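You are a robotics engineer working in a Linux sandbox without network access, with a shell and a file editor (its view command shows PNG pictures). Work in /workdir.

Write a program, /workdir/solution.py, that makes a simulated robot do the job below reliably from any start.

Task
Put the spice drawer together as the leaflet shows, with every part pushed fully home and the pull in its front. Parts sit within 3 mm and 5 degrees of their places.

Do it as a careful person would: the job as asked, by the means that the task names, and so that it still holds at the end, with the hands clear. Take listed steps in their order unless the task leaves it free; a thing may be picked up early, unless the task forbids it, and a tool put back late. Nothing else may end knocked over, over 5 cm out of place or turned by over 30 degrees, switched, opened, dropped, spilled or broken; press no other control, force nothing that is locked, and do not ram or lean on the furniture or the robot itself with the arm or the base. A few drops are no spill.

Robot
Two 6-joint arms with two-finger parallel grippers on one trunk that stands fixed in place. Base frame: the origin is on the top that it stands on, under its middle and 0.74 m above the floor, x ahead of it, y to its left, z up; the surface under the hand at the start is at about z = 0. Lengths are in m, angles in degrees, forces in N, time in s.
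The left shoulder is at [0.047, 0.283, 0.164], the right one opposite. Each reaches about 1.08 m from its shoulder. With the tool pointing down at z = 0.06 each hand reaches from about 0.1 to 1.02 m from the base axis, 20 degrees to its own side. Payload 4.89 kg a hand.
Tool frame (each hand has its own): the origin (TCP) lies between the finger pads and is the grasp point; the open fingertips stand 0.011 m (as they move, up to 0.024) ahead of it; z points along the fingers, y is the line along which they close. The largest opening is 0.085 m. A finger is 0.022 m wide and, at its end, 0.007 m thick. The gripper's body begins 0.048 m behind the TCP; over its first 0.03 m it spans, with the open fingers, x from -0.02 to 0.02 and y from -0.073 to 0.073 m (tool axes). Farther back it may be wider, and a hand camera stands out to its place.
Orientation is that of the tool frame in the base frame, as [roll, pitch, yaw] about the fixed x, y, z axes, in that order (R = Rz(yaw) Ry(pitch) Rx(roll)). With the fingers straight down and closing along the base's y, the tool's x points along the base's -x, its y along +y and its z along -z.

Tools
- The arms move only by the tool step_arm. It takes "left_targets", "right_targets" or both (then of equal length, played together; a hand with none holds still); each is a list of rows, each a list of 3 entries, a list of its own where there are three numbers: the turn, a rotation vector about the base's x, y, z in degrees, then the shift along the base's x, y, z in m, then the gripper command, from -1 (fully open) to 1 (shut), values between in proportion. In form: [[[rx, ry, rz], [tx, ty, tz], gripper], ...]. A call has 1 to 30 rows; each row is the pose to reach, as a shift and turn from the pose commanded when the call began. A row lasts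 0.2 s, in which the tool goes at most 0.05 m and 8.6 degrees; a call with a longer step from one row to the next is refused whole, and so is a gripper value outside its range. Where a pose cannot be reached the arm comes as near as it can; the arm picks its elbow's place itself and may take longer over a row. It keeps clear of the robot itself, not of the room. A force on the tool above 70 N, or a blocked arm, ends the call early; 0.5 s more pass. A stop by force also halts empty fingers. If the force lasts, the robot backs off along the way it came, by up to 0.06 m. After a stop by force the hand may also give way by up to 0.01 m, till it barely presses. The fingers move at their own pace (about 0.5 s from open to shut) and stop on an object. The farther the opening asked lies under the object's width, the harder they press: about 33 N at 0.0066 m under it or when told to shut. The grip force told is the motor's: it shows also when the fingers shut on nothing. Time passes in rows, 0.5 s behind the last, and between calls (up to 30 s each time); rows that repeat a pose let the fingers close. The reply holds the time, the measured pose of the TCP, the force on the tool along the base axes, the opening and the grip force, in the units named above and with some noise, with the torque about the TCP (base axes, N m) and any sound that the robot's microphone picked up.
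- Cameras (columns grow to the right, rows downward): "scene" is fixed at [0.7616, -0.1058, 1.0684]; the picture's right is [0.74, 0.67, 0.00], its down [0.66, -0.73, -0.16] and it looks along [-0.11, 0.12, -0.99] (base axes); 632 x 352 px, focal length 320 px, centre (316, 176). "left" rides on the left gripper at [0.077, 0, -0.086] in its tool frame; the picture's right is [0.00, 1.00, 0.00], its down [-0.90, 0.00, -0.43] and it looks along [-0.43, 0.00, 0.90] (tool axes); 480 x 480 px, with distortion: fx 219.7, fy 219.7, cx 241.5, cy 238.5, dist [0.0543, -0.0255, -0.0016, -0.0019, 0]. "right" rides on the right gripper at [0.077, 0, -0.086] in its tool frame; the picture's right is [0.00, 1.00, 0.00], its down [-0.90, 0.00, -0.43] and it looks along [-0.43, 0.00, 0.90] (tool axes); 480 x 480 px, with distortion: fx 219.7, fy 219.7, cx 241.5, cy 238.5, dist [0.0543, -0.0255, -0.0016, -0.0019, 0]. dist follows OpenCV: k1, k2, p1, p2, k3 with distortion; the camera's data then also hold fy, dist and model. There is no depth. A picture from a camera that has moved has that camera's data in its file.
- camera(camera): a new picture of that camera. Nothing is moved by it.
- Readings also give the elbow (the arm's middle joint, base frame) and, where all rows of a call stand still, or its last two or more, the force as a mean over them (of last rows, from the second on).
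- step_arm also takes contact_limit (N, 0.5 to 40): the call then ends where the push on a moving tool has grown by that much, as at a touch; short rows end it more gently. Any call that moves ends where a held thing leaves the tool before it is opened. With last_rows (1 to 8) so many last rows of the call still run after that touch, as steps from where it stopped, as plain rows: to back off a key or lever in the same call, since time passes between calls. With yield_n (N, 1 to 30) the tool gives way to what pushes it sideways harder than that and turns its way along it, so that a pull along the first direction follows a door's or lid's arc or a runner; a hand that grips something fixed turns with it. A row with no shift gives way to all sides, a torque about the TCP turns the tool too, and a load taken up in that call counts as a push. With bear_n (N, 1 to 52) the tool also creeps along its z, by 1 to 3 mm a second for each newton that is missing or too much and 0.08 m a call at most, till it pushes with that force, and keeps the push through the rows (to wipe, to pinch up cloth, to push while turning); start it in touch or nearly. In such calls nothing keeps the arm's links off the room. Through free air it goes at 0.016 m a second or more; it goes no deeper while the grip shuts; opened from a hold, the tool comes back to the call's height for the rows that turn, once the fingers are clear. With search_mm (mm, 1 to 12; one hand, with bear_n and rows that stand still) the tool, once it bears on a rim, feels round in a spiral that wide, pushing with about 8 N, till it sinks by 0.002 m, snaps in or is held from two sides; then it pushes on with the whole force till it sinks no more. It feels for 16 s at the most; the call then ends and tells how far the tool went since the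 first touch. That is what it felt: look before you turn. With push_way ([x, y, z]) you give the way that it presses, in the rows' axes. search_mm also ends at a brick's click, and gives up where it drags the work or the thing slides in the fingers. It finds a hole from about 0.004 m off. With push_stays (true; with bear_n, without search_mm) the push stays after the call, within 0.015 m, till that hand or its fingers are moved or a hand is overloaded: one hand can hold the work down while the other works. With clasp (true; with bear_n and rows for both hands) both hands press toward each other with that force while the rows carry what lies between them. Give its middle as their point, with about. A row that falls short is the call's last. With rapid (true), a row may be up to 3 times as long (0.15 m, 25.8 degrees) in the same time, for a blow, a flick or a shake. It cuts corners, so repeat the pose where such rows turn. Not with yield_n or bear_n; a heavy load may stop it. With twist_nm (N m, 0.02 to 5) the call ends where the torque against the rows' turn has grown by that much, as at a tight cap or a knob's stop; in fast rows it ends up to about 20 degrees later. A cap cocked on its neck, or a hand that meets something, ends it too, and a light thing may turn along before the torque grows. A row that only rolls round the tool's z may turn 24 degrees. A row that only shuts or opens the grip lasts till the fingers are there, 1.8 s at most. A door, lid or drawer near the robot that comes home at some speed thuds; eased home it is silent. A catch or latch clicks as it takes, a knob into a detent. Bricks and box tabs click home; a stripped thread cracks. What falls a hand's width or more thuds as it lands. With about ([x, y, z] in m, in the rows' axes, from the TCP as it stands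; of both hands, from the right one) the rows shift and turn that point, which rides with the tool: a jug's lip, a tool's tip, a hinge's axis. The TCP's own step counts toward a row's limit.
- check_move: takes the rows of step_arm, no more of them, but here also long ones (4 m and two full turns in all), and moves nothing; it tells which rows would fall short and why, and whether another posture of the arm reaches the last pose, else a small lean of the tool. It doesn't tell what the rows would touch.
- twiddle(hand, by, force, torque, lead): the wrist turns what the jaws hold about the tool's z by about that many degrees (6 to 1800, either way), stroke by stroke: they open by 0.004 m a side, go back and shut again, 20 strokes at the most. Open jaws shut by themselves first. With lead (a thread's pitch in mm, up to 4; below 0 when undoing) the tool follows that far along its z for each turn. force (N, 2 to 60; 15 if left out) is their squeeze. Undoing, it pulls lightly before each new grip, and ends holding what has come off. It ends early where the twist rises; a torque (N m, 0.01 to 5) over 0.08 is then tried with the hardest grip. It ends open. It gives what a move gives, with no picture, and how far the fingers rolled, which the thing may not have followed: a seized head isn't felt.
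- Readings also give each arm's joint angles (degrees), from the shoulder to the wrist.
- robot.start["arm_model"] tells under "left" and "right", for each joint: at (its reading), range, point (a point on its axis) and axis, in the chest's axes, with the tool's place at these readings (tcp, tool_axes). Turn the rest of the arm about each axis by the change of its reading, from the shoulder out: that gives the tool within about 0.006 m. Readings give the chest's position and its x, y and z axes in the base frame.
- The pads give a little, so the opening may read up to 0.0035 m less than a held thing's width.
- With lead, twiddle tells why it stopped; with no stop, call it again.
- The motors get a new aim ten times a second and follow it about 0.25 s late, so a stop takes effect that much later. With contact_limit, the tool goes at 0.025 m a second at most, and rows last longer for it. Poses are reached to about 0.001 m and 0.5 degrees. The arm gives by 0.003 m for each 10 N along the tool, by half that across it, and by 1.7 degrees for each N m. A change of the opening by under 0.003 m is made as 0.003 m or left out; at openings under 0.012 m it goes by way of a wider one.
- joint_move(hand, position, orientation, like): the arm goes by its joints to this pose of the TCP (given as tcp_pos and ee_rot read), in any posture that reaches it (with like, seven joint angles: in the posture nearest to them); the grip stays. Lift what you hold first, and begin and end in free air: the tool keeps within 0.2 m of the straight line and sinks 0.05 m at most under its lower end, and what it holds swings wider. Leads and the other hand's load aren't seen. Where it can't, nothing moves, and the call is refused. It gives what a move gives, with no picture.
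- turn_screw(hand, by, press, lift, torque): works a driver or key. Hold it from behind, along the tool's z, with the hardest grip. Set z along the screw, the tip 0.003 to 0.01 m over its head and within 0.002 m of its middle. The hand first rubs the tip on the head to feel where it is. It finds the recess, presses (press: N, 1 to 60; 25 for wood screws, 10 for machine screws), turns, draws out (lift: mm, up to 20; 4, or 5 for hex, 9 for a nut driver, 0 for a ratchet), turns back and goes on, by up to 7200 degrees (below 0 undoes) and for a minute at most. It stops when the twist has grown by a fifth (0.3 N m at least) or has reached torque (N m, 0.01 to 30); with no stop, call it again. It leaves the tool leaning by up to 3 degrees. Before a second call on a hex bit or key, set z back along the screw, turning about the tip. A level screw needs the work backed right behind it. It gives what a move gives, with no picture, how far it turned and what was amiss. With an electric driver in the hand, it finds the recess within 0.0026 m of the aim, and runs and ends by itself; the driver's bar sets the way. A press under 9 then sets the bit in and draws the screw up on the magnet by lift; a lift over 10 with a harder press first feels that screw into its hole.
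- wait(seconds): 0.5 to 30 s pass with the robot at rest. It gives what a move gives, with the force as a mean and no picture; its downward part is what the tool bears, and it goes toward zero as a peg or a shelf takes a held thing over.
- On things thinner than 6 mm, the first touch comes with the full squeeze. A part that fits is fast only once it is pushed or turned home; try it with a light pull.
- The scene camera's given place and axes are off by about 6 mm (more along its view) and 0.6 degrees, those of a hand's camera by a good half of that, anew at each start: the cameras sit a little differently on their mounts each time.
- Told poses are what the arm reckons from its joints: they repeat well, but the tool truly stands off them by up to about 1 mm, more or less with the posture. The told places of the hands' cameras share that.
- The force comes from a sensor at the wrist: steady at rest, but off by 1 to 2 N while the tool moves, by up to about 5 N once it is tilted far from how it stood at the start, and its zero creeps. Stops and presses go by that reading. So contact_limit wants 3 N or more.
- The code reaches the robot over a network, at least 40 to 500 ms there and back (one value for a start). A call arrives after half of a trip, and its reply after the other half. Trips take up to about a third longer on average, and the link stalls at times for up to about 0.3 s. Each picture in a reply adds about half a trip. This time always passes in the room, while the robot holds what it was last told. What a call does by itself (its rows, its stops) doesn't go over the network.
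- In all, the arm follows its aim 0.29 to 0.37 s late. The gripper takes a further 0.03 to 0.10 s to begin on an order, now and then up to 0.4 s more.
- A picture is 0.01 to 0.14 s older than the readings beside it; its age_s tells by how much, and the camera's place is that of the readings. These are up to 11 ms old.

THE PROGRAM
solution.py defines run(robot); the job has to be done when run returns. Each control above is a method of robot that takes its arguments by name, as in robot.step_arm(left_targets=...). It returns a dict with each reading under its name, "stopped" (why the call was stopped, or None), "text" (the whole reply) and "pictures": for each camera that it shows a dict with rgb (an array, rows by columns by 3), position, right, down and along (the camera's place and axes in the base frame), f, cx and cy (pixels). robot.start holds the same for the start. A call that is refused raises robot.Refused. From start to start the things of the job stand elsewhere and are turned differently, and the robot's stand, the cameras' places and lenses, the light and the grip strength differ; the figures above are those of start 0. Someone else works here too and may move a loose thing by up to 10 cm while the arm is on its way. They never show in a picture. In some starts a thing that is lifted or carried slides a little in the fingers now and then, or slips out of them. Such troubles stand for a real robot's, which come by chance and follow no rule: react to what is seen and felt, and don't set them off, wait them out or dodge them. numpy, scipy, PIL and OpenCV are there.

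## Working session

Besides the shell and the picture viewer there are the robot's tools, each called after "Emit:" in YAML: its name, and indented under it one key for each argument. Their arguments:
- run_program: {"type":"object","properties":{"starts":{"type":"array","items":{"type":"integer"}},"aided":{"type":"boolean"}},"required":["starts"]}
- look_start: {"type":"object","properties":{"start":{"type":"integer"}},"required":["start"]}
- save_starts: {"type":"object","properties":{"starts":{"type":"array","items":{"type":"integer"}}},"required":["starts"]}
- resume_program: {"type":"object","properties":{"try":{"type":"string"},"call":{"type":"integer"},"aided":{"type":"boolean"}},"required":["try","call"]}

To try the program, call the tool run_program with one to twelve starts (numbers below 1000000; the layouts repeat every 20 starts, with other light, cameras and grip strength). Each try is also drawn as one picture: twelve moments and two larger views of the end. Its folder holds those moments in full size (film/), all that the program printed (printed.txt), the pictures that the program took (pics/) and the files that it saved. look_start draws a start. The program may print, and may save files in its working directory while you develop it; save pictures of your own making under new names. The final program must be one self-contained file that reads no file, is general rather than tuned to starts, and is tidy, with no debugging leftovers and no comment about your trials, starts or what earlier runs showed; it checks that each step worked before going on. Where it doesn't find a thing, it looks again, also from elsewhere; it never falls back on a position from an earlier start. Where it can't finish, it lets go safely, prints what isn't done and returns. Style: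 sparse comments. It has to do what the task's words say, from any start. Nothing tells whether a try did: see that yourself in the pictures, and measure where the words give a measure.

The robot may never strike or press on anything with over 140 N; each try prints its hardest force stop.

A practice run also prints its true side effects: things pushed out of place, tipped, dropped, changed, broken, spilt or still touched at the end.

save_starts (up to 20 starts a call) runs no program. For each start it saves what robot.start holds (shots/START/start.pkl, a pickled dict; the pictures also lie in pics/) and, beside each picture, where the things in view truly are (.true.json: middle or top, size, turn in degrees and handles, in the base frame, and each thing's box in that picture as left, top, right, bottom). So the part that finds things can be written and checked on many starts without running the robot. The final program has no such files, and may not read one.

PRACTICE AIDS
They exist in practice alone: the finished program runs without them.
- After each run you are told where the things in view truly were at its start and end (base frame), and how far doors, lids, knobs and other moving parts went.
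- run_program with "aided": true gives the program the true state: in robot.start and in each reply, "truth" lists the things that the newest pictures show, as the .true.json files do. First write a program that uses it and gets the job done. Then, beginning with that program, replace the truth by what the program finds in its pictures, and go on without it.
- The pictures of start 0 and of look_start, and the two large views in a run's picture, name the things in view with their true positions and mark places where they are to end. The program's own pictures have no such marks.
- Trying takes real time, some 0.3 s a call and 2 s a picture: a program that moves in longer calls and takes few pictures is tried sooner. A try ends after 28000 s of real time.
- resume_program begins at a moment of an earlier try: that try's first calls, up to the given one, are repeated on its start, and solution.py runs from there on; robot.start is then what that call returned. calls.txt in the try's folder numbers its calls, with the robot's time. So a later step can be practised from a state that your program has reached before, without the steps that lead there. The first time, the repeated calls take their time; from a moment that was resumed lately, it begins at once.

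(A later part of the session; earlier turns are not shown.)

```bash
cd /workdir && cat src/e_scene.py src/f_job.py dev/e6.py
```

```text
# ---------------------------------------------------------------- keeping track of the parts

SEATED = (0.5, 0.8, 0.1, 0.2, 0.1, 0.8)


def recognised(met, parts, least):
    share, count = np.array([met[part] for part in parts]).T
    return count.sum() > 25 and share @ count / count.sum() > least and (share[count > 60] > least - 0.2).all()


class Bench:
    """Where the board, the leaflet and the parts are, and the looking that finds it out."""

    def __init__(self, robot):
        self.rig = Rig(robot)
        self.arms = self.rig.arms
        self.board, self.leaflet = Part("board", BOARD), Part("leaflet", LEAFLET)
        self.front = Part("front", FRONT, 18)
        self.sides = {s: Part(f"{name} side", SIDES[s], 10, at(-5, s * SIDE_Y)) for s, name in ((1, "right"), (-1, "left"))}
        self.slats = [Part(f"{name} slat", SLAT, 48, at(-9 - (k + 0.5) * SLAT_WIDTH, 0, SLAT_Z))
                      for k, name in enumerate(("first", "second", "third"))]
        self.back = Part("back", BACK, 10, at(BACK_DADO - 5))
        self.long = Part("long divider", LONG, 6, at(CROSS_DADO - 5, 0, FLOOR_Z, 90))
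        self.short = Part("short divider", SHORT, 6, at(CROSS_DADO - 5, 0, FLOOR_Z))
        self.pull = Part("pull", PULL, 26, at(16, 0, HOLE_Z))
        self.parts = [self.front, *self.sides.values(), *self.slats, self.back, self.long, self.short, self.pull]
        self.easel = None

    @property
    def known(self):
        return [part for part in self.parts if part.known]

    @property
    def drawer(self):
        return [self.front] + [part for part in self.parts if part.parent is self.front]

    def park(self, arm):
        place = hand(520, 220 * arm.side, 480)
        if distance(arm.aim, place) > 5:
            arm.travel(place, rest=0)

    def survey(self):
        """Finds the board and the leaflet, calibrates the hands' cameras and finds the parts."""
        pictures = self.rig.state["pictures"]
        views = self.rig.views(None, *self.arms, pictures=pictures)
        for arm in self.arms:
            pads = Part("pads", pads_shape(arm.width))
            pads.parent = arm
            bare = View(pictures[arm.name], arm, views[0].tools, {})
            scan([bare], [pads], [pads], arm.mount, (12, 12, 12, 0, 0, 0), (3, 1), blur=4)
        place = candidates(views, [], BOARD, np.eye(4), np.array([200, -400]), np.array([900, 400]), 8.0, 1)[0]
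        self.board.T = place @ at(yaw=180 * (place[0, 0] < 0))
        self.leaflet.T = self.board.T @ at(-340)
        papers = self.rig.views(None, *self.arms, pictures={name: paper_only(p) for name, p in pictures.items()})
        scan(papers, [self.leaflet], [self.leaflet], self.leaflet, (84, 204, 0, 0, 0, 28), (12, 4), blur=5)
        self.easel = cKDTree(apply(self.leaflet.T, EASEL))

        views = self.tour()
        scan(views, [self.board], [self.board], self.board, (15, 15, 0, 0, 0, 3), (3, 1), blur=4)
        free = {self.board: (5, 5, 0.3, 0.05, 0.05, 1)}
        free.update({arm.mount: (2, 2, 2, 0.5, 0.5, 0.5) for arm in self.arms})
        free.update({view.tools[view.arm]: STEADY for view in views})
        met = fit(views, [self.board], [self.board], free, (6, 5, 4, 4, 2.5, 2.5, 1.5, 1.5))
        if not recognised(met, [self.board], 0.5):
            raise Trouble("the kit's board was not found")
        corners = apply(self.board.T, BOARD.corners)[:, :2]
        for part in sorted(self.parts, key=lambda part: -norm(part.shape.high - part.shape.low)):
            laid_out = at(z=RAIL_TOP if part.shape is SLAT else BOARD_TOP) @ part.shape.resting((0, 0, 0))
            part.known = search(views, part, self.known, [laid_out], corners.min(0), corners.max(0)) > 0.6
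        free.update({part: part.play(RESTING) for part in self.known})
        fit(views, self.known + [self.board], self.known + [self.board], free, (2.5, 1.5, 1.5))

    def tour(self):
        """Views of the whole board; a hand leans where its arm would else touch the leaflet."""
        views = []
        for arm in self.arms:
            s = arm.side
            self.park(arm.other)
            for T in (hand(0, 250 * s, 175, 90 * s), hand(-10, 250 * s, 175), hand(10, 70 * s, 150, 0, -30 * s), hand(0, 130 * s, 175, -90 * s)):
                leaning = [self.board.T @ pose((0, 290 * s, 0), (lean * s, 0, 0)) @ at(y=-290 * s) @ T for lean in (0, 10, 20)]
                T = min(leaning, key=lambda T: max(arm.strain(T, self.easel), 5))
                if arm.strain(T, self.easel) < 100:
                    arm.travel(T)
                    views += self.rig.views(arm)
        return views

    def refine(self, views, wanted, reaches=(4, 3, 2, 1.5, 1.5)):
        free = {link: STEADY for link in views[0].tools.values()}
        for part in wanted:
            free[part] = part.play(RESTING if part.parent is None else SEATED if part.parent is self.front else HELD)
        met = fit(views, wanted, self.known, free, reaches)
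        for view in views:
            view.arm.error = view.tools[view.arm].T @ inv(view.arm.pose)
        return met

    def look_at_loose(self, arm, part):
        views = self.rig.views(arm)
        scan(views, [part], self.known, part, (15, 15, 0, 0, 0, 9), (3, 3), level_frame(part))
        part.known = recognised(self.refine(views, [part]), [part], 0.6)

    def look_at_drawer(self, new=None, span=None):
        """Both hands look at the drawer, at what one of them holds, and for a newly set part within a span of its place."""
        views = self.rig.views(*self.arms)
        self.front.T = at(*self.front.T[:2, 3], BOARD_TOP, yaw_of(self.front.T))
        for part in self.drawer[1:]:
            place = part.home if part in self.sides.values() else part.T
            part.T = at(*place[:2, 3], part.home[2, 3], yaw_of(part.T))
        held, old = [arm.held for arm in self.arms if arm.held], [part for part in self.drawer if part is not new]
        scan(views, old, self.known, self.front, (18, 12, 0, 0, 0, 6), (3, 1.5), at(-60 * (len(self.drawer) > 1)))
        self.refine(views, old, (6, 5, 4, 2.5))
        for part in held:
            track(views, part, self.known, [(1, 1, 0, 0, 0, 0), (10, 1, 10, 0, 15, 0)], inv(part.T) @ at(z=8))
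        if new:
            track(views, new, self.known, [(1, 1, 0, 0, 0, 0), span], at(*new.shape.middle))
        met = self.refine(views, self.drawer + held, (3, 2, 1.5, 1.5))
        if not recognised(met, [part for part in old if part.shape is not SLAT], 0.55):
            raise Trouble("the drawer is not as it was")
        for part in held + [new] * bool(new):
            if not recognised(met, [part], 0.45):
                raise Trouble(f"the {part.name} is not where it should be")


# ---------------------------------------------------------------- the job

TOE_OUT = 0.45
FINGER = 7.5
NUDGES = [(0, 0), (0, 0), (0, 0.6), (0, -0.6), (-0.6, 0), (0.6, 0), (-0.6, 0.6), (0.6, -0.6), (-0.6, -0.6), (0.6, 0.6)]
SLAT_NUDGES = [(0, 0), (0, 0), (1, 0), (-1, 0), (0, 1), (0, -1)]


class Job(Bench):
    def grasp(self, part, arm):
        """The tool's pose on the part."""
        across = -90 * arm.side
        if part.shape is SLAT:
            return hand(0, 0, fingertip(48) - 2, across)
        return {self.front: hand(0, 0, 48, across), self.back: hand(0, 0, 40, across), self.long: hand(0, 0, 32, -90),
                self.short: hand(0, 20 * arm.side, 32, across), self.pull: hand(11, 0, fingertip(26) - 7)}.get(part, hand(-43, 0, 42))

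    def choose_arm(self, part):
        """The arm that takes the part most easily; a part that is alike both ways round may be taken as turned."""
        options = []
        for arm, half in product(self.arms, (0, 180) if part.shape in (SLAT, LONG, SHORT) else (0,)):
            place = part.T @ at(yaw=half)
            T = place @ self.grasp(part, arm)
            aside = arm.side * apply(inv(self.board.T), part.middle)[1]
            options.append((10 * max(arm.strain(T, self.easel), 8) + 0.3 * (abs(arm.twist(T)) - aside), arm, place))
        _, arm, part.T = min(options, key=lambda option: option[0])
        return arm

    def pick(self, part):
        arm = self.choose_arm(part)
        grasp = self.grasp(part, arm)
        self.park(arm.other)
        arm.travel(at(z=55) @ part.T @ grasp, part.thickness + 24)
        self.look_at_loose(arm, part)
        if not part.known:
            raise Trouble(f"the {part.name} is no longer where it was")
        T = inv(arm.error) @ part.T @ grasp @ at(y=-arm.centre)
        arm.go(at(z=45) @ T)
        if arm.go(T, pace=5, rest=1, contact_limit=6):
            raise Trouble(f"the fingers met something beside the {part.name}")
        arm.grip(part)
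        arm.shift((0, 0, 16), pace=8)

    def release(self, arm):
        part = arm.let_go()
        arm.set_opening(part.thickness + 10)
        part.attach(self.front)

    def present(self, part, place, watch):
        """Holds the part at the place while the other hand looks on, leaning in from its own side."""
        arm, helper = part.parent, part.parent.other
        self.park(helper)
        arm.travel(place @ inv(part.T), rest=0)
        x, y, aside, z, lean = watch
        helper.travel(self.front.T @ hand(x, y + aside * helper.side, z, 0, -lean * helper.side), 0)
        self.look_at_drawer()
        arm.centre = (part.T @ self.grasp(part, arm))[1, 3]

    def line_up(self, part, goal, keys, slack):
        """Of the aims that the arm can take, the one that brings the part's key points nearest to their goal."""
        arm = part.parent
        near, steps, options = snap(inv(arm.error) @ goal @ inv(part.T)), grid((1, 1, 1)), []
        for turn in steps:
            T = from_angles(near[:3, 3], angles_of(near) + 0.5 * turn)
            off = inv(goal) @ arm.error @ T @ part.T
            miss = apply(off, keys) - keys + (steps @ goal[:3, :3])[:, None]
            cost = ((miss / slack) ** 2).sum(2).mean(1) + (norm(turn_of(off)) / 1.2) ** 2
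            options.append((cost.min(), pose(steps[cost.argmin()]) @ T))
        return min(options, key=lambda option: option[0])[1]

    def across(self, x, z):
        """The frame midway between like points of the two sides."""
        a, b = (apply(self.sides[s].pose(), (x, 0, z)) for s in (1, -1))
        return at(*(a + b) / 2, np.degrees(np.arctan2(*(a - b)[1::-1])) - 90)

    def lower(self, part, goal, keys, slack, rims, watch):
        """Slides the part down to its goal, feeling at each rim (a height above the goal) whether it has caught."""
        arm = part.parent
        self.present(part, goal() @ at(z=rims[0] + 15), watch)
        rim = rims[0]
        for nudge in NUDGES:
            line = self.line_up(part, goal() @ at(*nudge), np.array(keys), np.array(slack))
            line[2, 3] = (inv(arm.error) @ goal() @ inv(part.T))[2, 3]
            arm.go(at(z=rim + 2) @ line, pace=4, rest=3)
            force, torque = arm.force, arm.torque
            for z in [r - 3 for r in rims if r <= rim] + [3]:
                rim = min(r for r in rims if r > z)
                stopped = arm.go(at(z=z) @ line, pace=4, rest=3, contact_limit=5)
                if stopped or (arm.force - force)[2] > 2.2 or norm((arm.torque - torque)[:2]) > 0.12:
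                    break
            else:
                arm.go(at(z=-2) @ line, pace=2, rest=1)
                arm.go(line)
                self.release(arm)
                arm.shift((0, 0, 60), pace=20, rest=2)
                return self.confirm(part, (3, 3, 6, 0, 0, 0))
            arm.go(at(z=rim + 5) @ line, pace=8, rest=2)
            self.look_at_drawer()
        raise Trouble(f"the {part.name} does not go in")

    def confirm(self, part, span):
        self.look_at_drawer(part, span)
        off = inv(part.home) @ part.T
        if norm(apply(off, part.shape.middle) - part.shape.middle) > 2.8 or norm(turn_of(off)) > 3:
            raise Trouble(f"the {part.name} is not home")

    def fit_side(self, part):
        s = np.sign(part.home[1, 3])
        self.lower(part, lambda: self.front.T @ part.home @ at(-0.4, 0, 0, -s * TOE_OUT), [(0, 0, 5.4)], (0.5, 0.3, 9), [52.6],
                   (36, s * SIDE_Y, 72, 108, 40))

    def square_sides(self, least):
        """The sides swivel in their dovetails; sees that together they stand out by at least that angle, and not much more."""
        for _ in range(3):
            out = {s: -s * yaw_of(side.T) for s, side in self.sides.items()}
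            if least < sum(out.values()) < 1.8 and max(map(abs, out.values())) < 1.6:
                return
            s = max(out, key=lambda s: abs(out[s] - TOE_OUT))
            arm, side = self.arms[s < 0], self.sides[s]
            side_T = side.home @ at(yaw=-s * TOE_OUT)
            T = self.front.T @ side_T @ hand(-140, 0, 62) @ at(y=-arm.centre)
            self.park(arm.other)
            arm.travel(at(z=40) @ T, 26)
            arm.go(inv(arm.error) @ T, pace=5, contact_limit=6)
            arm.set_opening(0)
            arm.set_opening(26)
            arm.shift((0, 0, 70), pace=20)
            side.T = side_T
            arm.other.travel(self.front.T @ hand(15, -s * 75, 130, 0, s * 30), 0)
            self.look_at_drawer()

    def brace(self, arm, x, z, lean):
        """Sets the shut fingers against the drawer's front or back, so that it can't slide away."""
        finger = lambda gap: (self.front.T @ pose((x + np.sign(x) * (FINGER + gap), 0, z), (0, lean, 0))
                              @ hand(z=fingertip(0), heading=-90 * arm.side))
        arm.travel(finger(10), 0)
        self.look_at_drawer()
        arm.go(inv(arm.error) @ finger(0), pace=4, rest=2)

    def fit_slat(self, part):
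        arm = part.parent
        corners = np.array([(SLAT_WIDTH / 2, y, 3) for y in (56, -56)])
        mouth = lambda: self.across(SIDE_END, SLAT_Z)
        self.present(part, mouth() @ at(-36, 0, 4), (-110, 0, 101, 100, 35))
        self.brace(arm.other, 9, 9, 25)
        for z, tilt in SLAT_NUDGES:
            # One corner goes in first and is set against its groove's bottom, which leaves the other all the play.
            before, *way = (self.line_up(part, mouth() @ pose((depth - SLAT_WIDTH / 2, y, z), (tilt, 0, yaw)), corners, np.array((3, 0.8, 0.5)))
                            for depth, y, yaw in ((-7, -0.5, -3.5), (0.5, -0.5, -3.5), (0.5, 3, -3.5), (5, 1.5, 0), (9, 0, 0), (28, 0, 0)))
            arm.go(before, pace=4, rest=2)
            arm.go(*way, pace=2.5, rest=1, contact_limit=9)
            self.look_at_drawer()
            if apply(inv(mouth()) @ part.pose(), corners)[:, 0].min() > 21:
                self.release(arm)
                return self.push_slat(arm, part)
            arm.go(before, pace=5, rest=2)
            self.look_at_drawer()
        raise Trouble(f"the {part.name} does not go into the grooves")

    def push_slat(self, arm, part):
        """Pushes a slat that lies in the grooves home with the shut fingers."""
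        finger = lambda x, z: inv(arm.error) @ self.front.T @ hand(x - SLAT_WIDTH / 2 - FINGER, 0, fingertip(0) + z, -90 * arm.side)
        for force in (8, 14, 20):
            start, end = part.T[0, 3] - 7, part.home[0, 3]
            arm.go(at(z=16) @ arm.aim, finger(start, 20), pace=20)
            arm.set_opening(0)
            if not arm.go(finger(start, 3.5), pace=5, contact_limit=5):
                arm.go(finger(end + 4 + 0.5 * force, 3.5), pace=5, contact_limit=force)
            arm.go(pose(-6 * self.front.T[:3, 0]) @ arm.aim, finger(min(end - 8, -70), 70), pace=20, rest=2)
            part.T = part.home
            self.look_at_drawer(part, (20, 0, 0, 0, 0, 0))
            if part.T[0, 3] > part.home[0, 3] - 1.2:
                return
        raise Trouble(f"the {part.name} is not home")

    def fit_back(self, part):
        self.lower(part, lambda: self.across(BACK_DADO, 0), [(0, 55, 0), (0, -55, 0)], (0.3, 0.6, 9), [52], (-45, 0, 101, 110, 35))

    def fit_long(self, part):
        def goal():
            a, b = apply(self.back.pose(), (1, 0, FLOOR_Z)), apply(self.front.T, (-5.1, 0, FLOOR_Z))
            T = at(*(a + b) / 2, np.degrees(np.arctan2(*(a - b)[1::-1])) - 90)
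            return T @ at(y=np.clip((inv(T) @ self.across(CROSS_DADO, FLOOR_Z))[1, 3], -0.4, 0.4))
        self.lower(part, goal, [(0, 75, 0), (0, -75, 0)], (0.3, 0.5, 9), [47, 40.6], (-5, 0, 80, 115, 40))

    def fit_short(self, part):
        def goal():
            T = self.across(CROSS_DADO, FLOOR_Z)
            return T @ at(*np.clip(0.6 * (inv(T) @ self.long.pose())[:2, 3], -0.5, 0.5))
        self.lower(part, goal, [(0, 54, 0), (0, -54, 0)], (0.3, 0.3, 9), [41, 18], (35, 0, 101, 110, 35))

    def install(self, part):
        if part.shape is SLAT or part is self.back:
            self.square_sides(-0.4 if part.shape is SLAT else -0.2)
        self.pick(part)
        fitting = {SLAT: self.fit_slat, BACK: self.fit_back, LONG: self.fit_long, SHORT: self.fit_short, PULL: self.fit_pull}
        fitting.get(part.shape, self.fit_side)(part)

def fit_pull(j,part):
    arm=part.parent
    j.present(part,j.front.T@at(40,0,HOLE_Z),(125,0,75,85,40))
    j.brace(arm.other,-165,24,-8)
    save(j,'s%03d'%CALLS[0])
    keys=np.array([(-19.,0,0)])
    for d in (-2,1,3,5,8,11,13,15):
        arm.go(j.line_up(part,j.front.T@at(28-d,0,HOLE_Z),keys,np.array((3,.3,.3))),pace=2,rest=3)
        if norm(arm.force)>20: break
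    j.look_at_drawer()
Job.fit_pull=fit_pull
def run(robot):
    j=make_job(robot,RESUME)
    if not RESUME: j.survey(); log('board',p6(j.board.T),'leaflet',p6(j.leaflet.T),[p6(inv(a.told_mount)@a.mount.T) for a in j.arms])
    for p in j.parts[1:]:
        if p.parent is not j.front: j.install(p)
```

```bash
cd /workdir && cat src/c1_vision.py src/c2_search.py
```

```text
# ---------------------------------------------------------------- pictures and pose fitting

class Link:
    """A pose that a fit may adjust."""

    def __init__(self, T):
        self.T = np.array(T, float)


def chain_pose(chain):
    T = np.eye(4)
    for link in chain:
        T = T @ link.T
    return T


class Part(Link):
    """T is the pose on its parent: the base (None), an arm that holds it, or the drawer's front."""

    def __init__(self, name, shape, thickness=0.0, home=np.eye(4)):
        super().__init__(np.eye(4))
        self.name, self.shape, self.thickness, self.home = name, shape, thickness, home
        self.parent = None
        self.known = False

    def chain(self, view=None):
        if self.parent is None:
            return [self]
        if isinstance(self.parent, Part):
            return self.parent.chain(view) + [self]
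        return [view.tools[self.parent] if view else Link(self.parent.error @ self.parent.pose), self]

    def pose(self, view=None):
        return chain_pose(self.chain(view))

    @property
    def middle(self):
        return apply(self.pose(), self.shape.middle)

    def attach(self, parent):
        T = self.pose()
        self.parent = parent
        self.T = inv(chain_pose(self.chain()[:-1])) @ T

    def play(self, deviations):
        """Six standard deviations along the parent's axes, restated along the part's own."""
        return np.sqrt(np.reshape(deviations, (2, 3)) ** 2 @ self.T[:3, :3] ** 2).ravel()


def camera_pose(picture):
    T = np.eye(4)
    T[:3, :3] = Rotation.from_matrix(np.array([picture[k] for k in ("right", "down", "along")]).T).as_matrix()
    T[:3, 3] = 1000 * np.asarray(picture["position"])
    return T


def hand_shape(width):
    """The room that a gripper and its wrist take, in the tool frame."""
    w, tip = width / 2, fingertip(width)
    solids = [box((-40, 40), (-45, 45), (-260, -70)), box((-20, 20), (-46, 46), (-70, -50)), box((40, 100), (-24, 24), (-135, -92))]
    for s in (1, -1):
        solids += [box((-11.5, 11.5), (s * (w - 0.3), s * (w + 9)), (tip - 39, tip + 0.5)),
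                   np.vstack([box((-20, 20), (s * (w + 2), s * (w + 27)), (tip - 60, tip - 44)),
                              box((-14, 14), (s * (w + 2), s * (w + 15)), (tip - 36,)),
                              box((-20, 20), (s * 8, s * (50 + 0.6 * w)), (-75, -55))])]
    return Shape(solids, spacing=15)


def pads_shape(width):
    tip = fingertip(width)
    return Shape([box((-11, 11), (s * width / 2, s * (width / 2 + 7)), (tip - 37.5, tip)) for s in (1, -1)], spacing=1.0)


def fingertip(width):
    """How far the fingertips stand ahead of the TCP."""
    return np.sqrt(57.15 ** 2 - (width / 2 - 5.3) ** 2) - 33.4


class View:
    """A picture with the poses of the camera and of both hands."""

    def __init__(self, picture, arm, tools, hands):
        self.rgb = np.asarray(picture["rgb"])
        self.ycc = cv2.GaussianBlur(cv2.cvtColor(self.rgb.astype(np.float32), cv2.COLOR_RGB2YCrCb), (0, 0), 0.6)
        self.size = np.array(self.rgb.shape[1::-1])
        self.focal = np.array([picture["f"], picture.get("fy", picture["f"])])
        self.centre = np.array([picture["cx"], picture["cy"]])
        self.dist = picture.get("dist", np.zeros(5))
        self.arm, self.tools, self.hands = arm, tools, hands
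        self.chain = [tools[arm], arm.mount] if arm else [Link(camera_pose(picture))]

    def pose(self):
        return chain_pose(self.chain)

    def pixels(self, q):
        """Pixels of points given in the camera's frame; far outside the picture for points that it can't see."""
        depth = np.maximum(q[..., 2], 1e-3)
        x, y = np.clip(q[..., 0] / depth, -1.5, 1.5), np.clip(q[..., 1] / depth, -1.5, 1.5)
        k1, k2, p1, p2, k3 = self.dist
        r = np.minimum(x * x + y * y, 2.6)
        f = 1 + r * (k1 + r * (k2 + r * k3))
        uv = np.stack([x * f + 2 * p1 * x * y + p2 * (r + 2 * x * x), y * f + p1 * (r + 2 * y * y) + 2 * p2 * x * y], -1)
        return np.where(q[..., 2:] > 5, uv * self.focal + self.centre, -1000)

    def inside(self, uv, border=4):
        return ((uv > border) & (uv < self.size - 1 - border)).all(-1)

    def clear(self, points, parts):
        """Which of the points (base frame) neither a part nor a hand hides."""
        eye = self.pose()[:3, 3]
        left = np.arange(len(points))
        blocks = [(self.hands[a], self.tools[a].T, 0.7) for a in self.hands] + [(p.shape, p.pose(self), 0) for p in parts]
        for shape, T, margin in blocks:
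            local = inv(T)
            e, p = apply(local, eye), apply(local, points[left])
            way = p - e
            t = np.clip(way @ (shape.middle - e) / (way * way).sum(1), 0, 1)
            near = np.nonzero(norm(e + t[:, None] * way - shape.middle) < norm(shape.high - shape.middle) + 1)[0]
            left = np.delete(left, near[shape.hides(e, p[near], margin)])
        clear = np.zeros(len(points), bool)
        clear[left] = True
        return clear

    def edges(self, wanted, parts):
        """Per wanted part, the edge samples that should show here, well apart from other edges."""
        camera = self.pose()
        found = []
        for part in wanted:
            shape, T = part.shape, part.pose(self)
            facing = np.einsum("nkd,nd->nk", shape.faces, apply(inv(T), camera[:3, 3]) - shape.points) > 0
            uv = self.pixels(apply(inv(camera) @ T, shape.points))
            i = np.nonzero(self.inside(uv) & ((facing[:, 0] != facing[:, 1]) | (facing[:, 0] & shape.sharp)))[0]
            i = i[self.clear(apply(T, shape.points[i]), parts)]
            along = self.pixels(apply(inv(camera) @ T, shape.points[i] + 0.1 * shape.ways[i])) - uv[i]
            found.append((part, i, uv[i], along[:, ::-1] * (-1, 1) / np.maximum(norm(along), 1e-9)[:, None]))
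        uv, normal = (np.vstack([f[k] for f in found]) for k in (2, 3))
        pairs = cKDTree(uv).query_pairs(4.5, output_type="ndarray")
        alone = np.ones(len(uv), bool)
        for k in (0, 1):
            gap = np.abs(((uv[pairs[:, 0]] - uv[pairs[:, 1]]) * normal[pairs[:, k]]).sum(1))
            parallel = np.abs((normal[pairs[:, 0]] * normal[pairs[:, 1]]).sum(1)) > 0.8
            alone[pairs[(gap > 0.4) & (gap < 3) & parallel, k]] = False
        keep = np.split(alone, np.cumsum([len(f[1]) for f in found])[:-1])
        return [(part, i[k], uv[k], normal[k]) for (part, i, uv, normal), k in zip(found, keep) if k.sum() > 2]

    @cached_property
    def edge_distances(self):
        """For twelve directions, how far each pixel is from an edge that runs that way."""
        dx, dy = (cv2.Sobel(self.ycc, cv2.CV_32F, *d) for d in ((1, 0), (0, 1)))
        edge = cv2.Canny(dx.astype(np.int16), dy.astype(np.int16), 18, 36, L2gradient=True) > 0
        way = np.degrees(np.arctan2(2 * (dx * dy).sum(2), (dx * dx - dy * dy).sum(2))) + 180
        return np.array([cv2.distanceTransform((~edge | (np.abs(wrap(way - 30 * k)) > 32)).astype(np.uint8), cv2.DIST_L2, 3)
                         for k in range(12)])

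    def edge_gap(self, q, further):
        """Pixels from each point (camera frame) to the nearest edge that runs toward the further point."""
        uv = self.pixels(q)
        way = self.pixels(further) - uv
        k = np.round(np.degrees(np.arctan2(way[..., 1], way[..., 0])) / 15).astype(int) % 12
        u, v = np.moveaxis(np.clip(np.round(uv).astype(int), 0, self.size - 1), -1, 0)
        return np.where(self.inside(uv), self.edge_distances[k, v, u], 9)

    def offsets(self, uv, normal, reach):
        """Signed distance in pixels to the likeliest edge along each normal, and that edge's strength."""
        s = np.arange(-reach - 1, reach + 1.01, 0.25)
        profile = 0
        for k in (-1, 0, 1):
            m = ((uv + k * normal[:, ::-1] * (1, -1))[:, None] + s[:, None] * normal[:, None]).astype(np.float32)
            profile = profile + cv2.remap(self.ycc, m[..., 0], m[..., 1], cv2.INTER_CUBIC, borderMode=cv2.BORDER_REPLICATE) / 3
        slope, s = norm(profile[:, 4:] - profile[:, :-4]), s[2:-2]
        mid = slope[:, 1:-1]
        score = ((mid >= slope[:, :-2]) & (mid > slope[:, 2:])) * np.minimum(mid, 20 + 0.2 * mid) * np.exp(-0.5 * (s[1:-1] / reach) ** 2)
        best, rows = score.argmax(1) + 1, np.arange(len(uv))
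        a, b, c = (slope[rows, best + k] for k in (-1, 0, 1))
        seen = score.max(1) > 2.5
        return np.where(seen, s[best] + 0.125 * (a - c) / np.minimum(a - 2 * b + c, -1e-6), reach), b * seen


def fit(views, wanted, parts, free, reaches=(4, 2.5, 1.5, 1.5)):
    """Moves the free links (link: its six standard deviations) until the wanted parts' edges lie on those in the views.

    Returns for each wanted part the share of its edges that are met, the few cross edges counting for more,
    and how many samples could be seen."""
    links = list(free)
    before = [link.T.copy() for link in links]
    stiffness = 1 / np.concatenate([free[link] for link in links]).astype(float) ** 2
    for reach in reaches:
        moved = [inv(T) @ link.T for T, link in zip(before, links)]
        H = np.diag(stiffness)
        g = -stiffness * np.concatenate([np.r_[T[:3, 3], turn_of(T)] for T in moved])
        tally = {part: np.zeros((2, 3)) for part in wanted}
        for view in views:
            camera = view.pose()
            for part, i, uv, normal in view.edges(wanted, parts):
                error, strength = view.offsets(uv, normal, reach)
                axis = np.abs(part.shape.ways[i]).argmax(1)
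                tally[part] += np.bincount(axis, (np.abs(error) < 0.8) & (strength > 5), 3), np.bincount(axis, minlength=3)
                weight = np.minimum(strength / 15, 1) ** 2 / (1 + (4 * error / reach) ** 2) ** 2 / (0.4 * reach) ** 2
                world = apply(part.pose(view), part.shape.points[i])
                q = apply(inv(camera), world)
                slope = np.stack([((view.pixels(q + 0.01 * d) - uv) * normal).sum(1) for d in np.eye(3)], 1) / 0.01
                slope = slope @ camera[:3, :3].T
                J = np.zeros((len(i), len(g)))
                for chain, sign in ((part.chain(view), 1), (view.chain, -1)):
                    for n, link in enumerate(chain):
                        if link in free:
                            frame = chain_pose(chain[:n + 1])
                            local, k = slope @ frame[:3, :3], 6 * links.index(link)
                            J[:, k:k + 6] += sign * np.c_[local, np.radians(np.cross(apply(inv(frame), world), local))]
                H += J.T @ (J * weight[:, None])
                g += J.T @ (weight * error)
        for link, step in zip(links, np.linalg.solve(H, g).reshape(-1, 6)):
            link.T = link.T @ pose(step[:3], step[3:])
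    return {part: ((met / np.sqrt(count + 1)).sum() / max(np.sqrt(count).sum(), 1), count.sum()) for part, (met, count) in tally.items()}


# ---------------------------------------------------------------- searching

RESTING = (1.5, 1.5, 0.2, 0.1, 0.1, 1.5)
STEADY = (0.5, 0.5, 0.5, 0.06, 0.06, 0.06)
HELD = (0.4, 0.4, 0.4, 0.3, 0.3, 0.3)
SLID = (1.5, 0.4, 1.5, 0.3, 1.5, 0.3)


def grid(counts):
    return np.array(list(product(*(range(-n, n + 1) for n in counts))), float)


def scan(views, wanted, parts, link, span, step, frame=np.eye(4), blur=3.0):
    """Tries a grid of moves of the link about a frame on it, leaves it where the edges agree best and returns that score."""
    samples, of_camera = [], link in views[0].chain
    for view in views:
        points, ways, to_camera = [], [], np.eye(4)
        for part, i, _, _ in view.edges(wanted, parts):
            if not of_camera:
                chain = part.chain(view)
                to_camera = inv(view.pose()) @ chain_pose(chain[:chain.index(link) + 1]) @ frame
            T = inv(view.pose() @ to_camera) @ part.pose(view)
            points.append(apply(T, part.shape.points[i]))
            ways.append(part.shape.ways[i] @ T[:3, :3].T)
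        if points:
            every = 1 + sum(map(len, points)) // 140
            samples.append((view, to_camera, np.vstack(points)[::every], np.vstack(ways)[::every], every))
    if not samples:
        return 0.0
    step = np.repeat(step, 3)
    moves, around = grid(np.round(span / step).astype(int)) * step, grid(np.sign(span))
    for blur in (blur, 0.6 * blur, 0.35 * blur):
        score = 0
        for view, to_camera, points, ways, every in samples:
            T = to_camera @ pose(moves[:, :3], moves[:, 3:])
            score = score + every * np.exp(-0.5 * (view.edge_gap(apply(T, points), apply(T, points + ways)) / blur) ** 2).sum(1)
        best, step = moves[np.argsort(-score)[:12]], step * 0.4
        moves = (best[:, None] + around * step).reshape(-1, 6)
    move = frame @ pose(best[0, :3], best[0, 3:]) @ inv(frame)
    link.T = link.T @ (inv(move) if of_camera else move)
    return score.max() / sum(every * len(points) for _, _, points, _, every in samples)


def edge_field(views, parts, low, high, z, scale):
    """Edges of all views laid onto a level plane, as doubled directions; those that truly lie in the plane add up."""
    x, y = np.meshgrid(np.arange(low[0], high[0], scale), np.arange(low[1], high[1], scale))
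    points = np.dstack([x, y, np.full(x.shape, z)])
    field, total = 0, 1e-6
    for view in views:
        q = apply(inv(view.pose()), points)
        uv = view.pixels(q).astype(np.float32)
        coarse = points[2::4, 2::4] - (0, 0, 2)
        clear = view.clear(coarse.reshape(-1, 3), parts).reshape(coarse.shape[:2]).astype(np.float32)
        weight = view.inside(uv) * cv2.resize(clear, x.shape[::-1]) / np.maximum(norm(q), 250) ** 2
        flat = cv2.GaussianBlur(cv2.remap(view.ycc, uv[..., 0], uv[..., 1], cv2.INTER_LINEAR), (0, 0), 0.5)
        dx, dy = (cv2.Sobel(flat, cv2.CV_32F, *d, scale=0.125) for d in ((1, 0), (0, 1)))
        tensor = np.dstack([(dx * dx - dy * dy).sum(2), 2 * (dx * dy).sum(2)])
        field = field + tensor * (weight / ((dx * dx + dy * dy).sum(2) + 40))[..., None]
        total = total + weight
    return (field / total[..., None]).astype(np.float32)


def candidates(views, parts, shape, rest, low, high, scale=2.0, count=4):
    """The likeliest places, but for a half turn, of a shape that rests as given with its middle between two corners."""
    points, ways, height = shape.outline(rest)
    radius = int(norm(points[:, :2]).max() / scale) + 2
    low, high = low - radius * scale, high + radius * scale
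    field = edge_field(views, parts, low, high, height, scale)
    doubled = 2 * np.arctan2(ways[:, 0], -ways[:, 1])
    yaws = np.arange(0, 180, np.clip(130 / radius, 1.5, 10))
    scores = []
    for yaw in yaws:
        template = np.zeros((2 * radius + 1, 2 * radius + 1, 2), np.float32)
        u, v = np.round(apply(at(yaw=yaw), points)[:, :2] / scale + radius).astype(int).T
        np.add.at(template, (v, u), np.c_[np.cos(doubled + np.radians(2 * yaw)), np.sin(doubled + np.radians(2 * yaw))] / len(points))
        scores.append(cv2.matchTemplate(field, template, cv2.TM_CCORR))
    score, best = np.max(scores, 0), np.argmax(scores, 0)
    found = []
    for _ in range(count):
        v, u = np.unravel_index(score.argmax(), score.shape)
        found.append(at(*(low + scale * (radius + np.array([u, v]))), 0, yaws[best[v, u]]))
        score[max(v - 5, 0):v + 6, max(u - 5, 0):u + 6] = -1
    return found


def level_frame(part):
    return inv(part.pose()) @ at(*part.middle, yaw_of(part.pose()))


def overlaps(part, others):
    points = apply(part.pose(), part.shape.points)
    return any(other.shape.holds(apply(inv(other.pose()), points), -1).mean() > 0.15 for other in others)


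def best_views(views, point, count=4):
    seeing = [v for v in views if v.inside(v.pixels(apply(inv(v.pose()), point)), 20) and v.clear(point[None], [])[0]]
    return sorted(seeing, key=lambda v: norm(v.pose()[:3, 3] - point))[:count]


def trial(views, part, parts, play, reaches=(4, 3, 2, 1.5)):
    """Fits the part alone and tells how well it then explains the views, from 0 to 1."""
    tools = {link: link.T for view in views for link in view.tools.values()}
    share, count = fit(views, [part], parts, {part: part.play(play), **dict.fromkeys(tools, STEADY)}, reaches)[part]
    for link in tools:
        link.T = tools[link]
    return share * count / (count + 20)


def track(views, part, parts, spans, frame):
    """Scans for the part within a narrow and a wide span of its place; what the wide one finds has to be clearly better."""
    expected, results = part.T, []
    for span, play, bonus in zip(spans, (HELD, SLID), (0.12, 0)):
        part.T = expected
        scan(views, [part], parts, part, span, (2.5, 2.5), frame)
        results.append((trial(views, part, parts, play, (2.5, 1.5, 1.5)) + bonus, part.T))
    track.info = (results[0][0]-.12, results[1][0], p6(inv(expected) @ part.T))
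    part.T = max(results, key=lambda result: result[0])[1]


def face_the_dado(views, part, parts):
    """Turns the standing back round if the notch in its top edge shows on the other side."""
    spots = apply(part.pose(), [(x, y, BACK.high[2] + 0.2) for x in (3, -3) for y in (0, -8, 8)])
    contrast = np.zeros(2)
    for view in views:
        uv = view.pixels(apply(inv(view.pose()), spots))
        if view.inside(uv).all() and view.clear(spots, parts).all():
            colours = np.array([cv2.getRectSubPix(view.ycc, (1, 1), tuple(p))[0, 0] for p in uv]).reshape(2, 3, 3)
            contrast += norm(colours[:, 0] - colours[:, 1:].mean(1))
    face_the_dado.contrast = contrast
    if contrast[1] > contrast[0]:
        part.T = part.T @ at(yaw=180)


def search(views, part, others, rests, low, high):
    """Puts the part where it explains the views best, and tells how sure that is, from 0 to 1."""
    tries, results = [], [(0.0, part.T)]
    for rest in rests:
        for place, half in product(candidates(views, others, part.shape, rest, low, high), (0, 180)):
            part.T = place @ at(yaw=half) @ rest
            near = best_views(views, part.middle)
            if near and not overlaps(part, others):
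                tries.append((scan(near, [part], others + [part], part, (3, 3, 0, 0, 0, 2), (3, 2), inv(rest)), part.T, near))
    for _, part.T, near in sorted(tries, key=lambda t: -t[0])[:6]:
        results.append((trial(near, part, others + [part], RESTING), part.T))
    search.results = results
    sure, part.T = max(results, key=lambda r: r[0])
    if part.shape is BACK and part.T[2, 2] > 0.9:
        face_the_dado(best_views(views, part.middle), part, others)
    return sure


def paper_only(picture):
    """The picture with all that is bright and colourless in white, print included, and the rest in black."""
    rgb = np.asarray(picture["rgb"], np.float32)
    paper = (rgb.min(2) > 0.62 * np.percentile(rgb, 99)) & (rgb.min(2) > 0.8 * rgb.max(2))
    mask = cv2.morphologyEx(paper.astype(np.uint8), cv2.MORPH_CLOSE, np.ones((7, 7)))
    return dict(picture, rgb=np.dstack([200 * cv2.morphologyEx(mask, cv2.MORPH_OPEN, np.ones((5, 5)))] * 3))
```

```bash
cd /workdir && cat dev/hooks.py dev/dbg.py dev/mk.sh dev/l.py dev/mont.py dev/off.py; python3 dev/l.py runs/019_start4 14 45; ls runs/019_start4
```

```text
LOG=open('log.txt','w'); CALLS=[0]; JOB=[None]; NV=[0]
def log(*a,show=False):
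    j=JOB[0]; line='%4d %5.0f '%(CALLS[0],j.rig.state['clock'] if j else 0)+' '.join(map(str,a))
    LOG.write(line+'\n'); LOG.flush()
    if show: print(line)
class Counting:
    def __init__(s,r): s.r=r; s.start=r.start; s.Refused=r.Refused; s.shots={}
    def __getattr__(s,k):
        f=getattr(s.r,k)
        def g(**kw):
            CALLS[0]+=1; out=f(**kw)
            if k=='camera': s.shots[kw['camera']]=out['pictures'][kw['camera']]
            return out
        return g
def hook(cls,name):
    def deco(f):
        old=getattr(cls,name); setattr(cls,name,lambda self,*a,**k:f(old,self,*a,**k))
    return deco
@hook(Arm,'play')
def _(old,a,poses,**o):
    try: return old(a,poses,**o)
    finally:
        j=JOB[0]; s=''
        if a.held and j: s=' part '+str(p6(inv(j.front.T@a.held.home)@a.held.pose()))
        log('  ',a.name[0],len(poses),o or '','at',a.pose[:3,3],'lag',a.pose[:3,3]-a.aim[:3,3],'F',a.force,'M',a.torque,'w %.1f'%a.width,s,*extra(a.rig))
@hook(Rig,'views')
def _(old,rig,*c,**k):
    vs=old(rig,*c,**k); j=JOB[0]
    if j and j.easel is not None:
        NV[0]+=1
        pickle.dump((job_state(j),{v.arm.name if v.arm else 'scene':rig.robot.shots.get(v.arm.name if v.arm else 'scene') for v in vs}),open('v%03d.pkl'%NV[0],'wb'))
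    return vs
@hook(Bench,'refine')
def _(old,j,views,wanted,*a,**k):
    met=old(j,views,wanted,*a,**k)
    if a and a[0][0]==6: return met
    for v in views: overlay(v,j.known,'v%03d_%s'%(NV[0],v.arm.name))
    log('look',NV[0],' | '.join('%s %.2f/%d'%(p.name,*q) for p,q in met.items()))
    for p in wanted:
        log('      ',p.name,p6(inv(j.board.T)@p.T) if p.parent is None else p6(inv(p.home)@p.T) if p.parent is j.front else ('in hand',p6(p.T@j.grasp(p,p.parent))))
    return met
_search=search
def search(views,part,*a,**k):
    r=_search(views,part,*a,**k); log('search',part.name,'%.2f'%r,p6(inv(JOB[0].board.T)@part.T)); return r
_init=Trouble.__init__
def _t(self,*a): _init(self,*a); log('TROUBLE',*a,show=True)
Trouble.__init__=_t
def save(j,name):
    pickle.dump(job_state(j),open(name+'.pkl','wb')); log('SAVED',name)
@hook(Job,'install')
def _(old,j,part):
    save(j,'s%03d'%CALLS[0]); log('INSTALL',part.name); old(j,part)
def make_job(robot,resume=None):
    robot=Counting(robot)
    if resume:
        j=blank_job(); set_state(j,pickle.load(open(resume,'rb'))); j.rig.robot=robot; j.rig.state=robot.start
        CALLS[0]=int(resume[-7:-4])
    else: j=Job(robot)
    JOB[0]=j; return j

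import pickle, traceback, os
np.set_printoptions(precision=2,suppress=True,linewidth=200)
def p6(T): return np.r_[T[:3,3],turn_of(T)]
def overlay(view,parts,name,scale=2,hands=False):
    im=cv2.resize(view.rgb[:,:,::-1],None,fx=scale,fy=scale,interpolation=cv2.INTER_CUBIC)
    for part,i,uv,normal in view.edges(parts,parts):
        e,s=view.offsets(uv,normal,1.5)
        for p,a,b in zip(uv,e,s):
            q=(p+0.5)*scale-0.5
            cv2.circle(im,(int(round(q[0])),int(round(q[1]))),1,(0,255,0) if abs(a)<0.8 and b>5 else (0,0,255),-1)
    cv2.imwrite(name+'.jpg',im)
def job_state(j):
    return dict(arms=[(a.told_mount,a.mount.T,a.command,a.aim,a.error,a.foot,getattr(a.held,'name',None)) for a in j.arms],
        parts=[(p.T,p.known,getattr(p.parent,'name',None)) for p in j.parts],board=j.board.T,leaflet=j.leaflet.T,
        more=[(a.adrift,a.centre) for a in j.arms],extra={k:v for k,v in vars(j).items() if k in ('site','stands')},state={k:v for k,v in j.rig.state.items() if k not in('pictures','truth')})
def set_state(j,d):
    by={x.name:x for x in j.parts+j.arms}
    for a,m in zip(j.arms,d['arms']):
        a.told_mount,a.mount.T,a.command,a.aim,a.error,a.foot=m[:6]; a.held=by.get(m[6])
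    for a,m in zip(j.arms,d.get('more',[])): a.adrift,a.centre=m
    for p,(T,k,par) in zip(j.parts,d['parts']): p.T,p.known,p.parent=T,k,by.get(par)
    j.board.T,j.leaflet.T=d['board'],d['leaflet']; j.easel=cKDTree(apply(j.leaflet.T,EASEL)); vars(j).update(d['extra'])
class Fake:
    def __init__(s,start): s.start=start
def blank_job():
    return Job(Fake(pickle.load(open('/workdir/shots/0/start.pkl','rb'))))
def extra(rig): return [l[:150] for l in rig.state['text'].split('\n') if not l.startswith(('left_','right_','chest','clock')) and 'joints allow' not in l]
#!/bin/bash
# mk.sh [experiment] [resume state]
cd /workdir; cat src/*.py dev/dbg.py dev/hooks.py dev/${1:-e6}.py > solution.py
if [ -n "$2" ]; then echo "RESUME='/workdir/$2'" >> solution.py; else echo "RESUME=None" >> solution.py; fi
python3 -m py_compile solution.py
import sys,re
# l.py log from to
a,b=int(sys.argv[2]),int(sys.argv[3])
for l in open(sys.argv[1]+'/log.txt'):
    n=int(l[:4])
    if a<=n<=b:
        l=re.sub(r'\[\s+','[',l.rstrip()); l=re.sub(r'\s+',' ',l).replace("{'contact_limit': ","c").replace('}','').replace("('in hand', array(","hand").replace('))','').replace(' ]',']')
        if len(sys.argv)>4 and not re.search(sys.argv[4],l): continue
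        l=re.sub(r' lag \[[^\]]*\]','',l) if 'LAG' not in sys.argv else l
        print(l[:230])
import sys,cv2,numpy as np
# mont.py out cols scale x0,y0,x1,y1|- files...
out,cols,sc,crop=sys.argv[1],int(sys.argv[2]),float(sys.argv[3]),sys.argv[4]
ims=[]
for f in sys.argv[5:]:
    im=cv2.imread(f)
    if crop!='-':
        x0,y0,x1,y1=map(int,crop.split(',')); im=im[y0:y1,x0:x1]
    im=cv2.resize(im,None,fx=sc,fy=sc,interpolation=cv2.INTER_CUBIC)
    cv2.putText(im,f.split('/')[-1][:-4],(3,14),0,0.5,(0,255,255),1)
    ims.append(im)
h=max(i.shape[0] for i in ims); w=max(i.shape[1] for i in ims)
W=np.zeros((h*-(-len(ims)//cols),w*cols,3),np.uint8)
for k,i in enumerate(ims): W[h*(k//cols):h*(k//cols)+i.shape[0],w*(k%cols):w*(k%cols)+i.shape[1]]=i
cv2.imwrite(out,W)
import glob,pickle,json,time,sys
for f in sorted(glob.glob('/workdir/src/*.py')): exec(compile(open(f).read(),f,'exec'))
exec(open('/workdir/dev/dbg.py').read())
def start_of(n): return pickle.load(open(f'/workdir/shots/{n}/start.pkl','rb'))
def truth_of(n):
    out={}
    for f in glob.glob(f'/workdir/shots/{n}/pics/*.true.json'):
        for t in json.load(open(f))['things']: out[t['name']]=t
    return out
def load_view(path):
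    d,pics=pickle.load(open(path,'rb')); j=blank_job(); set_state(j,d); j.rig.state=d['state']
    class R:
        def camera(s,camera): return {'pictures':pics}
    j.rig.robot=R(); j.pics=pics
    return j
 15 38 r 10 at [562. -126.1 150.] F [2.4 -0.6 1.] M [0. 0.22 0.2] w 85.2
 17 42 r 17 at [551.9 -186. 175.] F [0.5 0.2 1.3] M [-0.02 0.06 0.02] w 85.2
 18 42 search right side 0.88 [54.23 159.92 9.09 -0.08 -0.01 0.01]
 18 42 search left side 0.87 [54.42 -159.63 9. 0.03 0.03 0.01]
 18 42 search long divider 0.88 [-50.01 300.35 8.86 0.01 -0.01 0.]
 18 42 search front 0.93 [64.55 -0. 8.93 -0.02 -0.08 -0.05]
 18 42 search back 0.87 [-110.14 290.42 8.91 -0.01 0. -0.02]
 18 42 search first slat 0.83 [-9.62 -300.21 17.85 -0.05 -0.01 -2.19]
 18 42 search second slat 0.75 [-95.04 -300.25 17.86 -0.04 -0.04 2.97]
 18 42 search third slat 0.73 [75.81 -299.84 17.87 -0.05 0. 2.37]
 18 42 search short divider 0.89 [10.21 290.13 8.86 -0.04 -0.05 -0.1]
 18 42 search pull 0.67 [99.51 255.86 21.97 -0.01 -0.03 -1.49]
 18 42 board [550.56 -55.09 -0.06 0.01 0.04 0.04] leaflet [202.88 29.92 0. 0. 0. 0.64] [array([-0.49, 1.25, 0.22, -0.12, -0.01, -0.39]), array([1.28, 0.74, -3.48, -0.28, -0.19, 0.32])]
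 18 42 SAVED s018
 18 42 INSTALL right side
 19 59 r 14 at [519.9 -220.3 479.4] F [1.3 -0.3 1.3] M [0.04 0.17 0.01] w 85.2
 20 63 l 15 at [561.8 104.8 106.2] F [0.2 0.5 0.4] M [-0.05 0.04 -0.02] w 34.3
 21 63 look 9 right side 0.93/198
 21 63 right side [54.44 159.73 9.37 -0.08 -0.02 -0.03]
 22 65 l 1 at [561.8 104.7 96.9] F [-0.1 0.2 0.3] M [0. 0. -0.01] w 34.3
 23 68 l 10 c6 at [562.1 104.6 52.] F [0.5 0. 0.8] M [0.03 0.07 -0.01] w 34.3
 24 69 l 1 at [562.2 104.7 52.1] F [0.6 -0.3 1.] M [0.06 0.04 0.01] w 10.0
 25 71 l 2 at [561.9 104.9 67.8] F [-0.2 -0.5 -1.2] M [0.08 -0.02 -0.03] w 10.0 part [-5.34 102.71 16.28 -0.01 0.1 0.01]
 26 73 l 7 at [567.2 2.4 118.7] F [-0.3 0.3 -0.2] M [-0.03 -0.03 0.] w 10.0 part [-0.06 0.09 67.09 -0.01 0.1 -0.09]
 27 78 r 16 at [651. -70.1 116.7] F [1.8 -1.3 0.6] M [0.06 0.15 0.22] w 0.0
 29 78 look 10 front 0.93/522 | right side 0.97/350
 29 78 front [64.55 -0.19 8.98 -0.04 -0.01 -0.02]
 29 78 right side hand[-0.31, 0.25, 1.47, -0.24, -0.24, -0.05]
 30 82 l 7 at [567.1 0.9 106.8] F [0.2 0.6 0.] M [-0.08 0.01 0.] w 10.0 part [-0.17 -0.33 54.34 0.27 0.29 -0.22]
 31 84 l 5 c5 at [567.2 1.1 102.] F [0.2 0.5 0.2] M [-0.03 0.01 0.01] w 10.0 part [-0.07 -0.13 49.54 0.27 0.29 -0.22]
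 32 88 l 15 c5 at [567.2 1. 54.9] F [0.4 0.6 -0.5] M [-0.08 0.04 -0.01] w 10.0 part [-0.1 -0.2 2.44 0.27 0.29 -0.22]
 33 89 l 4 at [567.5 0.7 52.4] F [-1.6 1.1 3.9] M [-0.02 -0.06 0.01] w 10.0 part [0.35 -0.5 0.09 0.27 0.09 -0.22]
 34 91 l 1 at [567.7 0.7 52.5] F [0.3 0.6 0.6] M [-0.04 -0.02 -0.01] w 10.0 part [0.47 -0.5 0.12 0.27 0.19 -0.22]
 35 92 l 1 at [567.7 0.7 52.4] F [0.1 0.4 -0.4] M [-0.05 0.04 -0.02] w 20.1
 36 94 l 5 at [566.7 1.1 112.8] F [0.6 0. -0.1] M [0.02 0.1 -0.03] w 20.1
 38 94 look 11 front 0.94/566 | right side 0.89/511
 38 94 front [64.58 -1. 8.98 -0.1 -0.03 -0.09]
 38 94 right side [0.21 0.23 -0. 0.41 -0.01 -0.14]
 38 94 SAVED s038
 38 94 INSTALL left side
 39 99 l 12 at [519.9 219.9 480.3] F [0.3 0.1 -0.2] M [0. 0.07 -0.02] w 20.1
 40 102 r 12 at [562. -215.2 105.7] F [0.3 -0.4 1.4] M [0.05 0.04 0.01] w 34.0
 41 102 look 12 left side 0.98/201
 41 102 left side [54.61 -159.57 9.12 -0.01 0.04 0.05]
 42 104 r 1 at [562.1 -215.1 94.8] F [0.4 -0.5 1.5] M [0.07 0.04 0.01] w 34.0
 43 107 r 10 c6 at [562. -215.2 49.7] F [0.7 -0.9 1.6] M [0.15 0.09 0.01] w 34.0
 44 108 r 1 at [562. -215.1 49.8] F [0.6 -1. 1.7] M [0.17 0.09 0.01] w 10.0
 45 109 r 2 at [562.3 -214.8 65.7] F [0.8 -1. 0.8] M [0.17 0.1 0.] w 10.0 part [-4.42 -101.06 15.76 0.1 0.07 0.14]
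calls.txt
film
film.png
log.txt
pics
printed.txt
s018.pkl
s038.pkl
solution.py
v001.pkl
v002.pkl
v003.pkl
v004.pkl
v005.pkl
v006.pkl
v007.pkl
v008.pkl
v009.pkl
v009_left.jpg
v010.pkl
v010_left.jpg
v010_right.jpg
v011.pkl
v011_left.jpg
v011_right.jpg
v012.pkl
v012_right.jpg
v013.pkl
v013_left.jpg
v013_right.jpg
v014.pkl
v014_left.jpg
v014_right.jpg
v015.pkl
v015_left.jpg
v015_right.jpg
```

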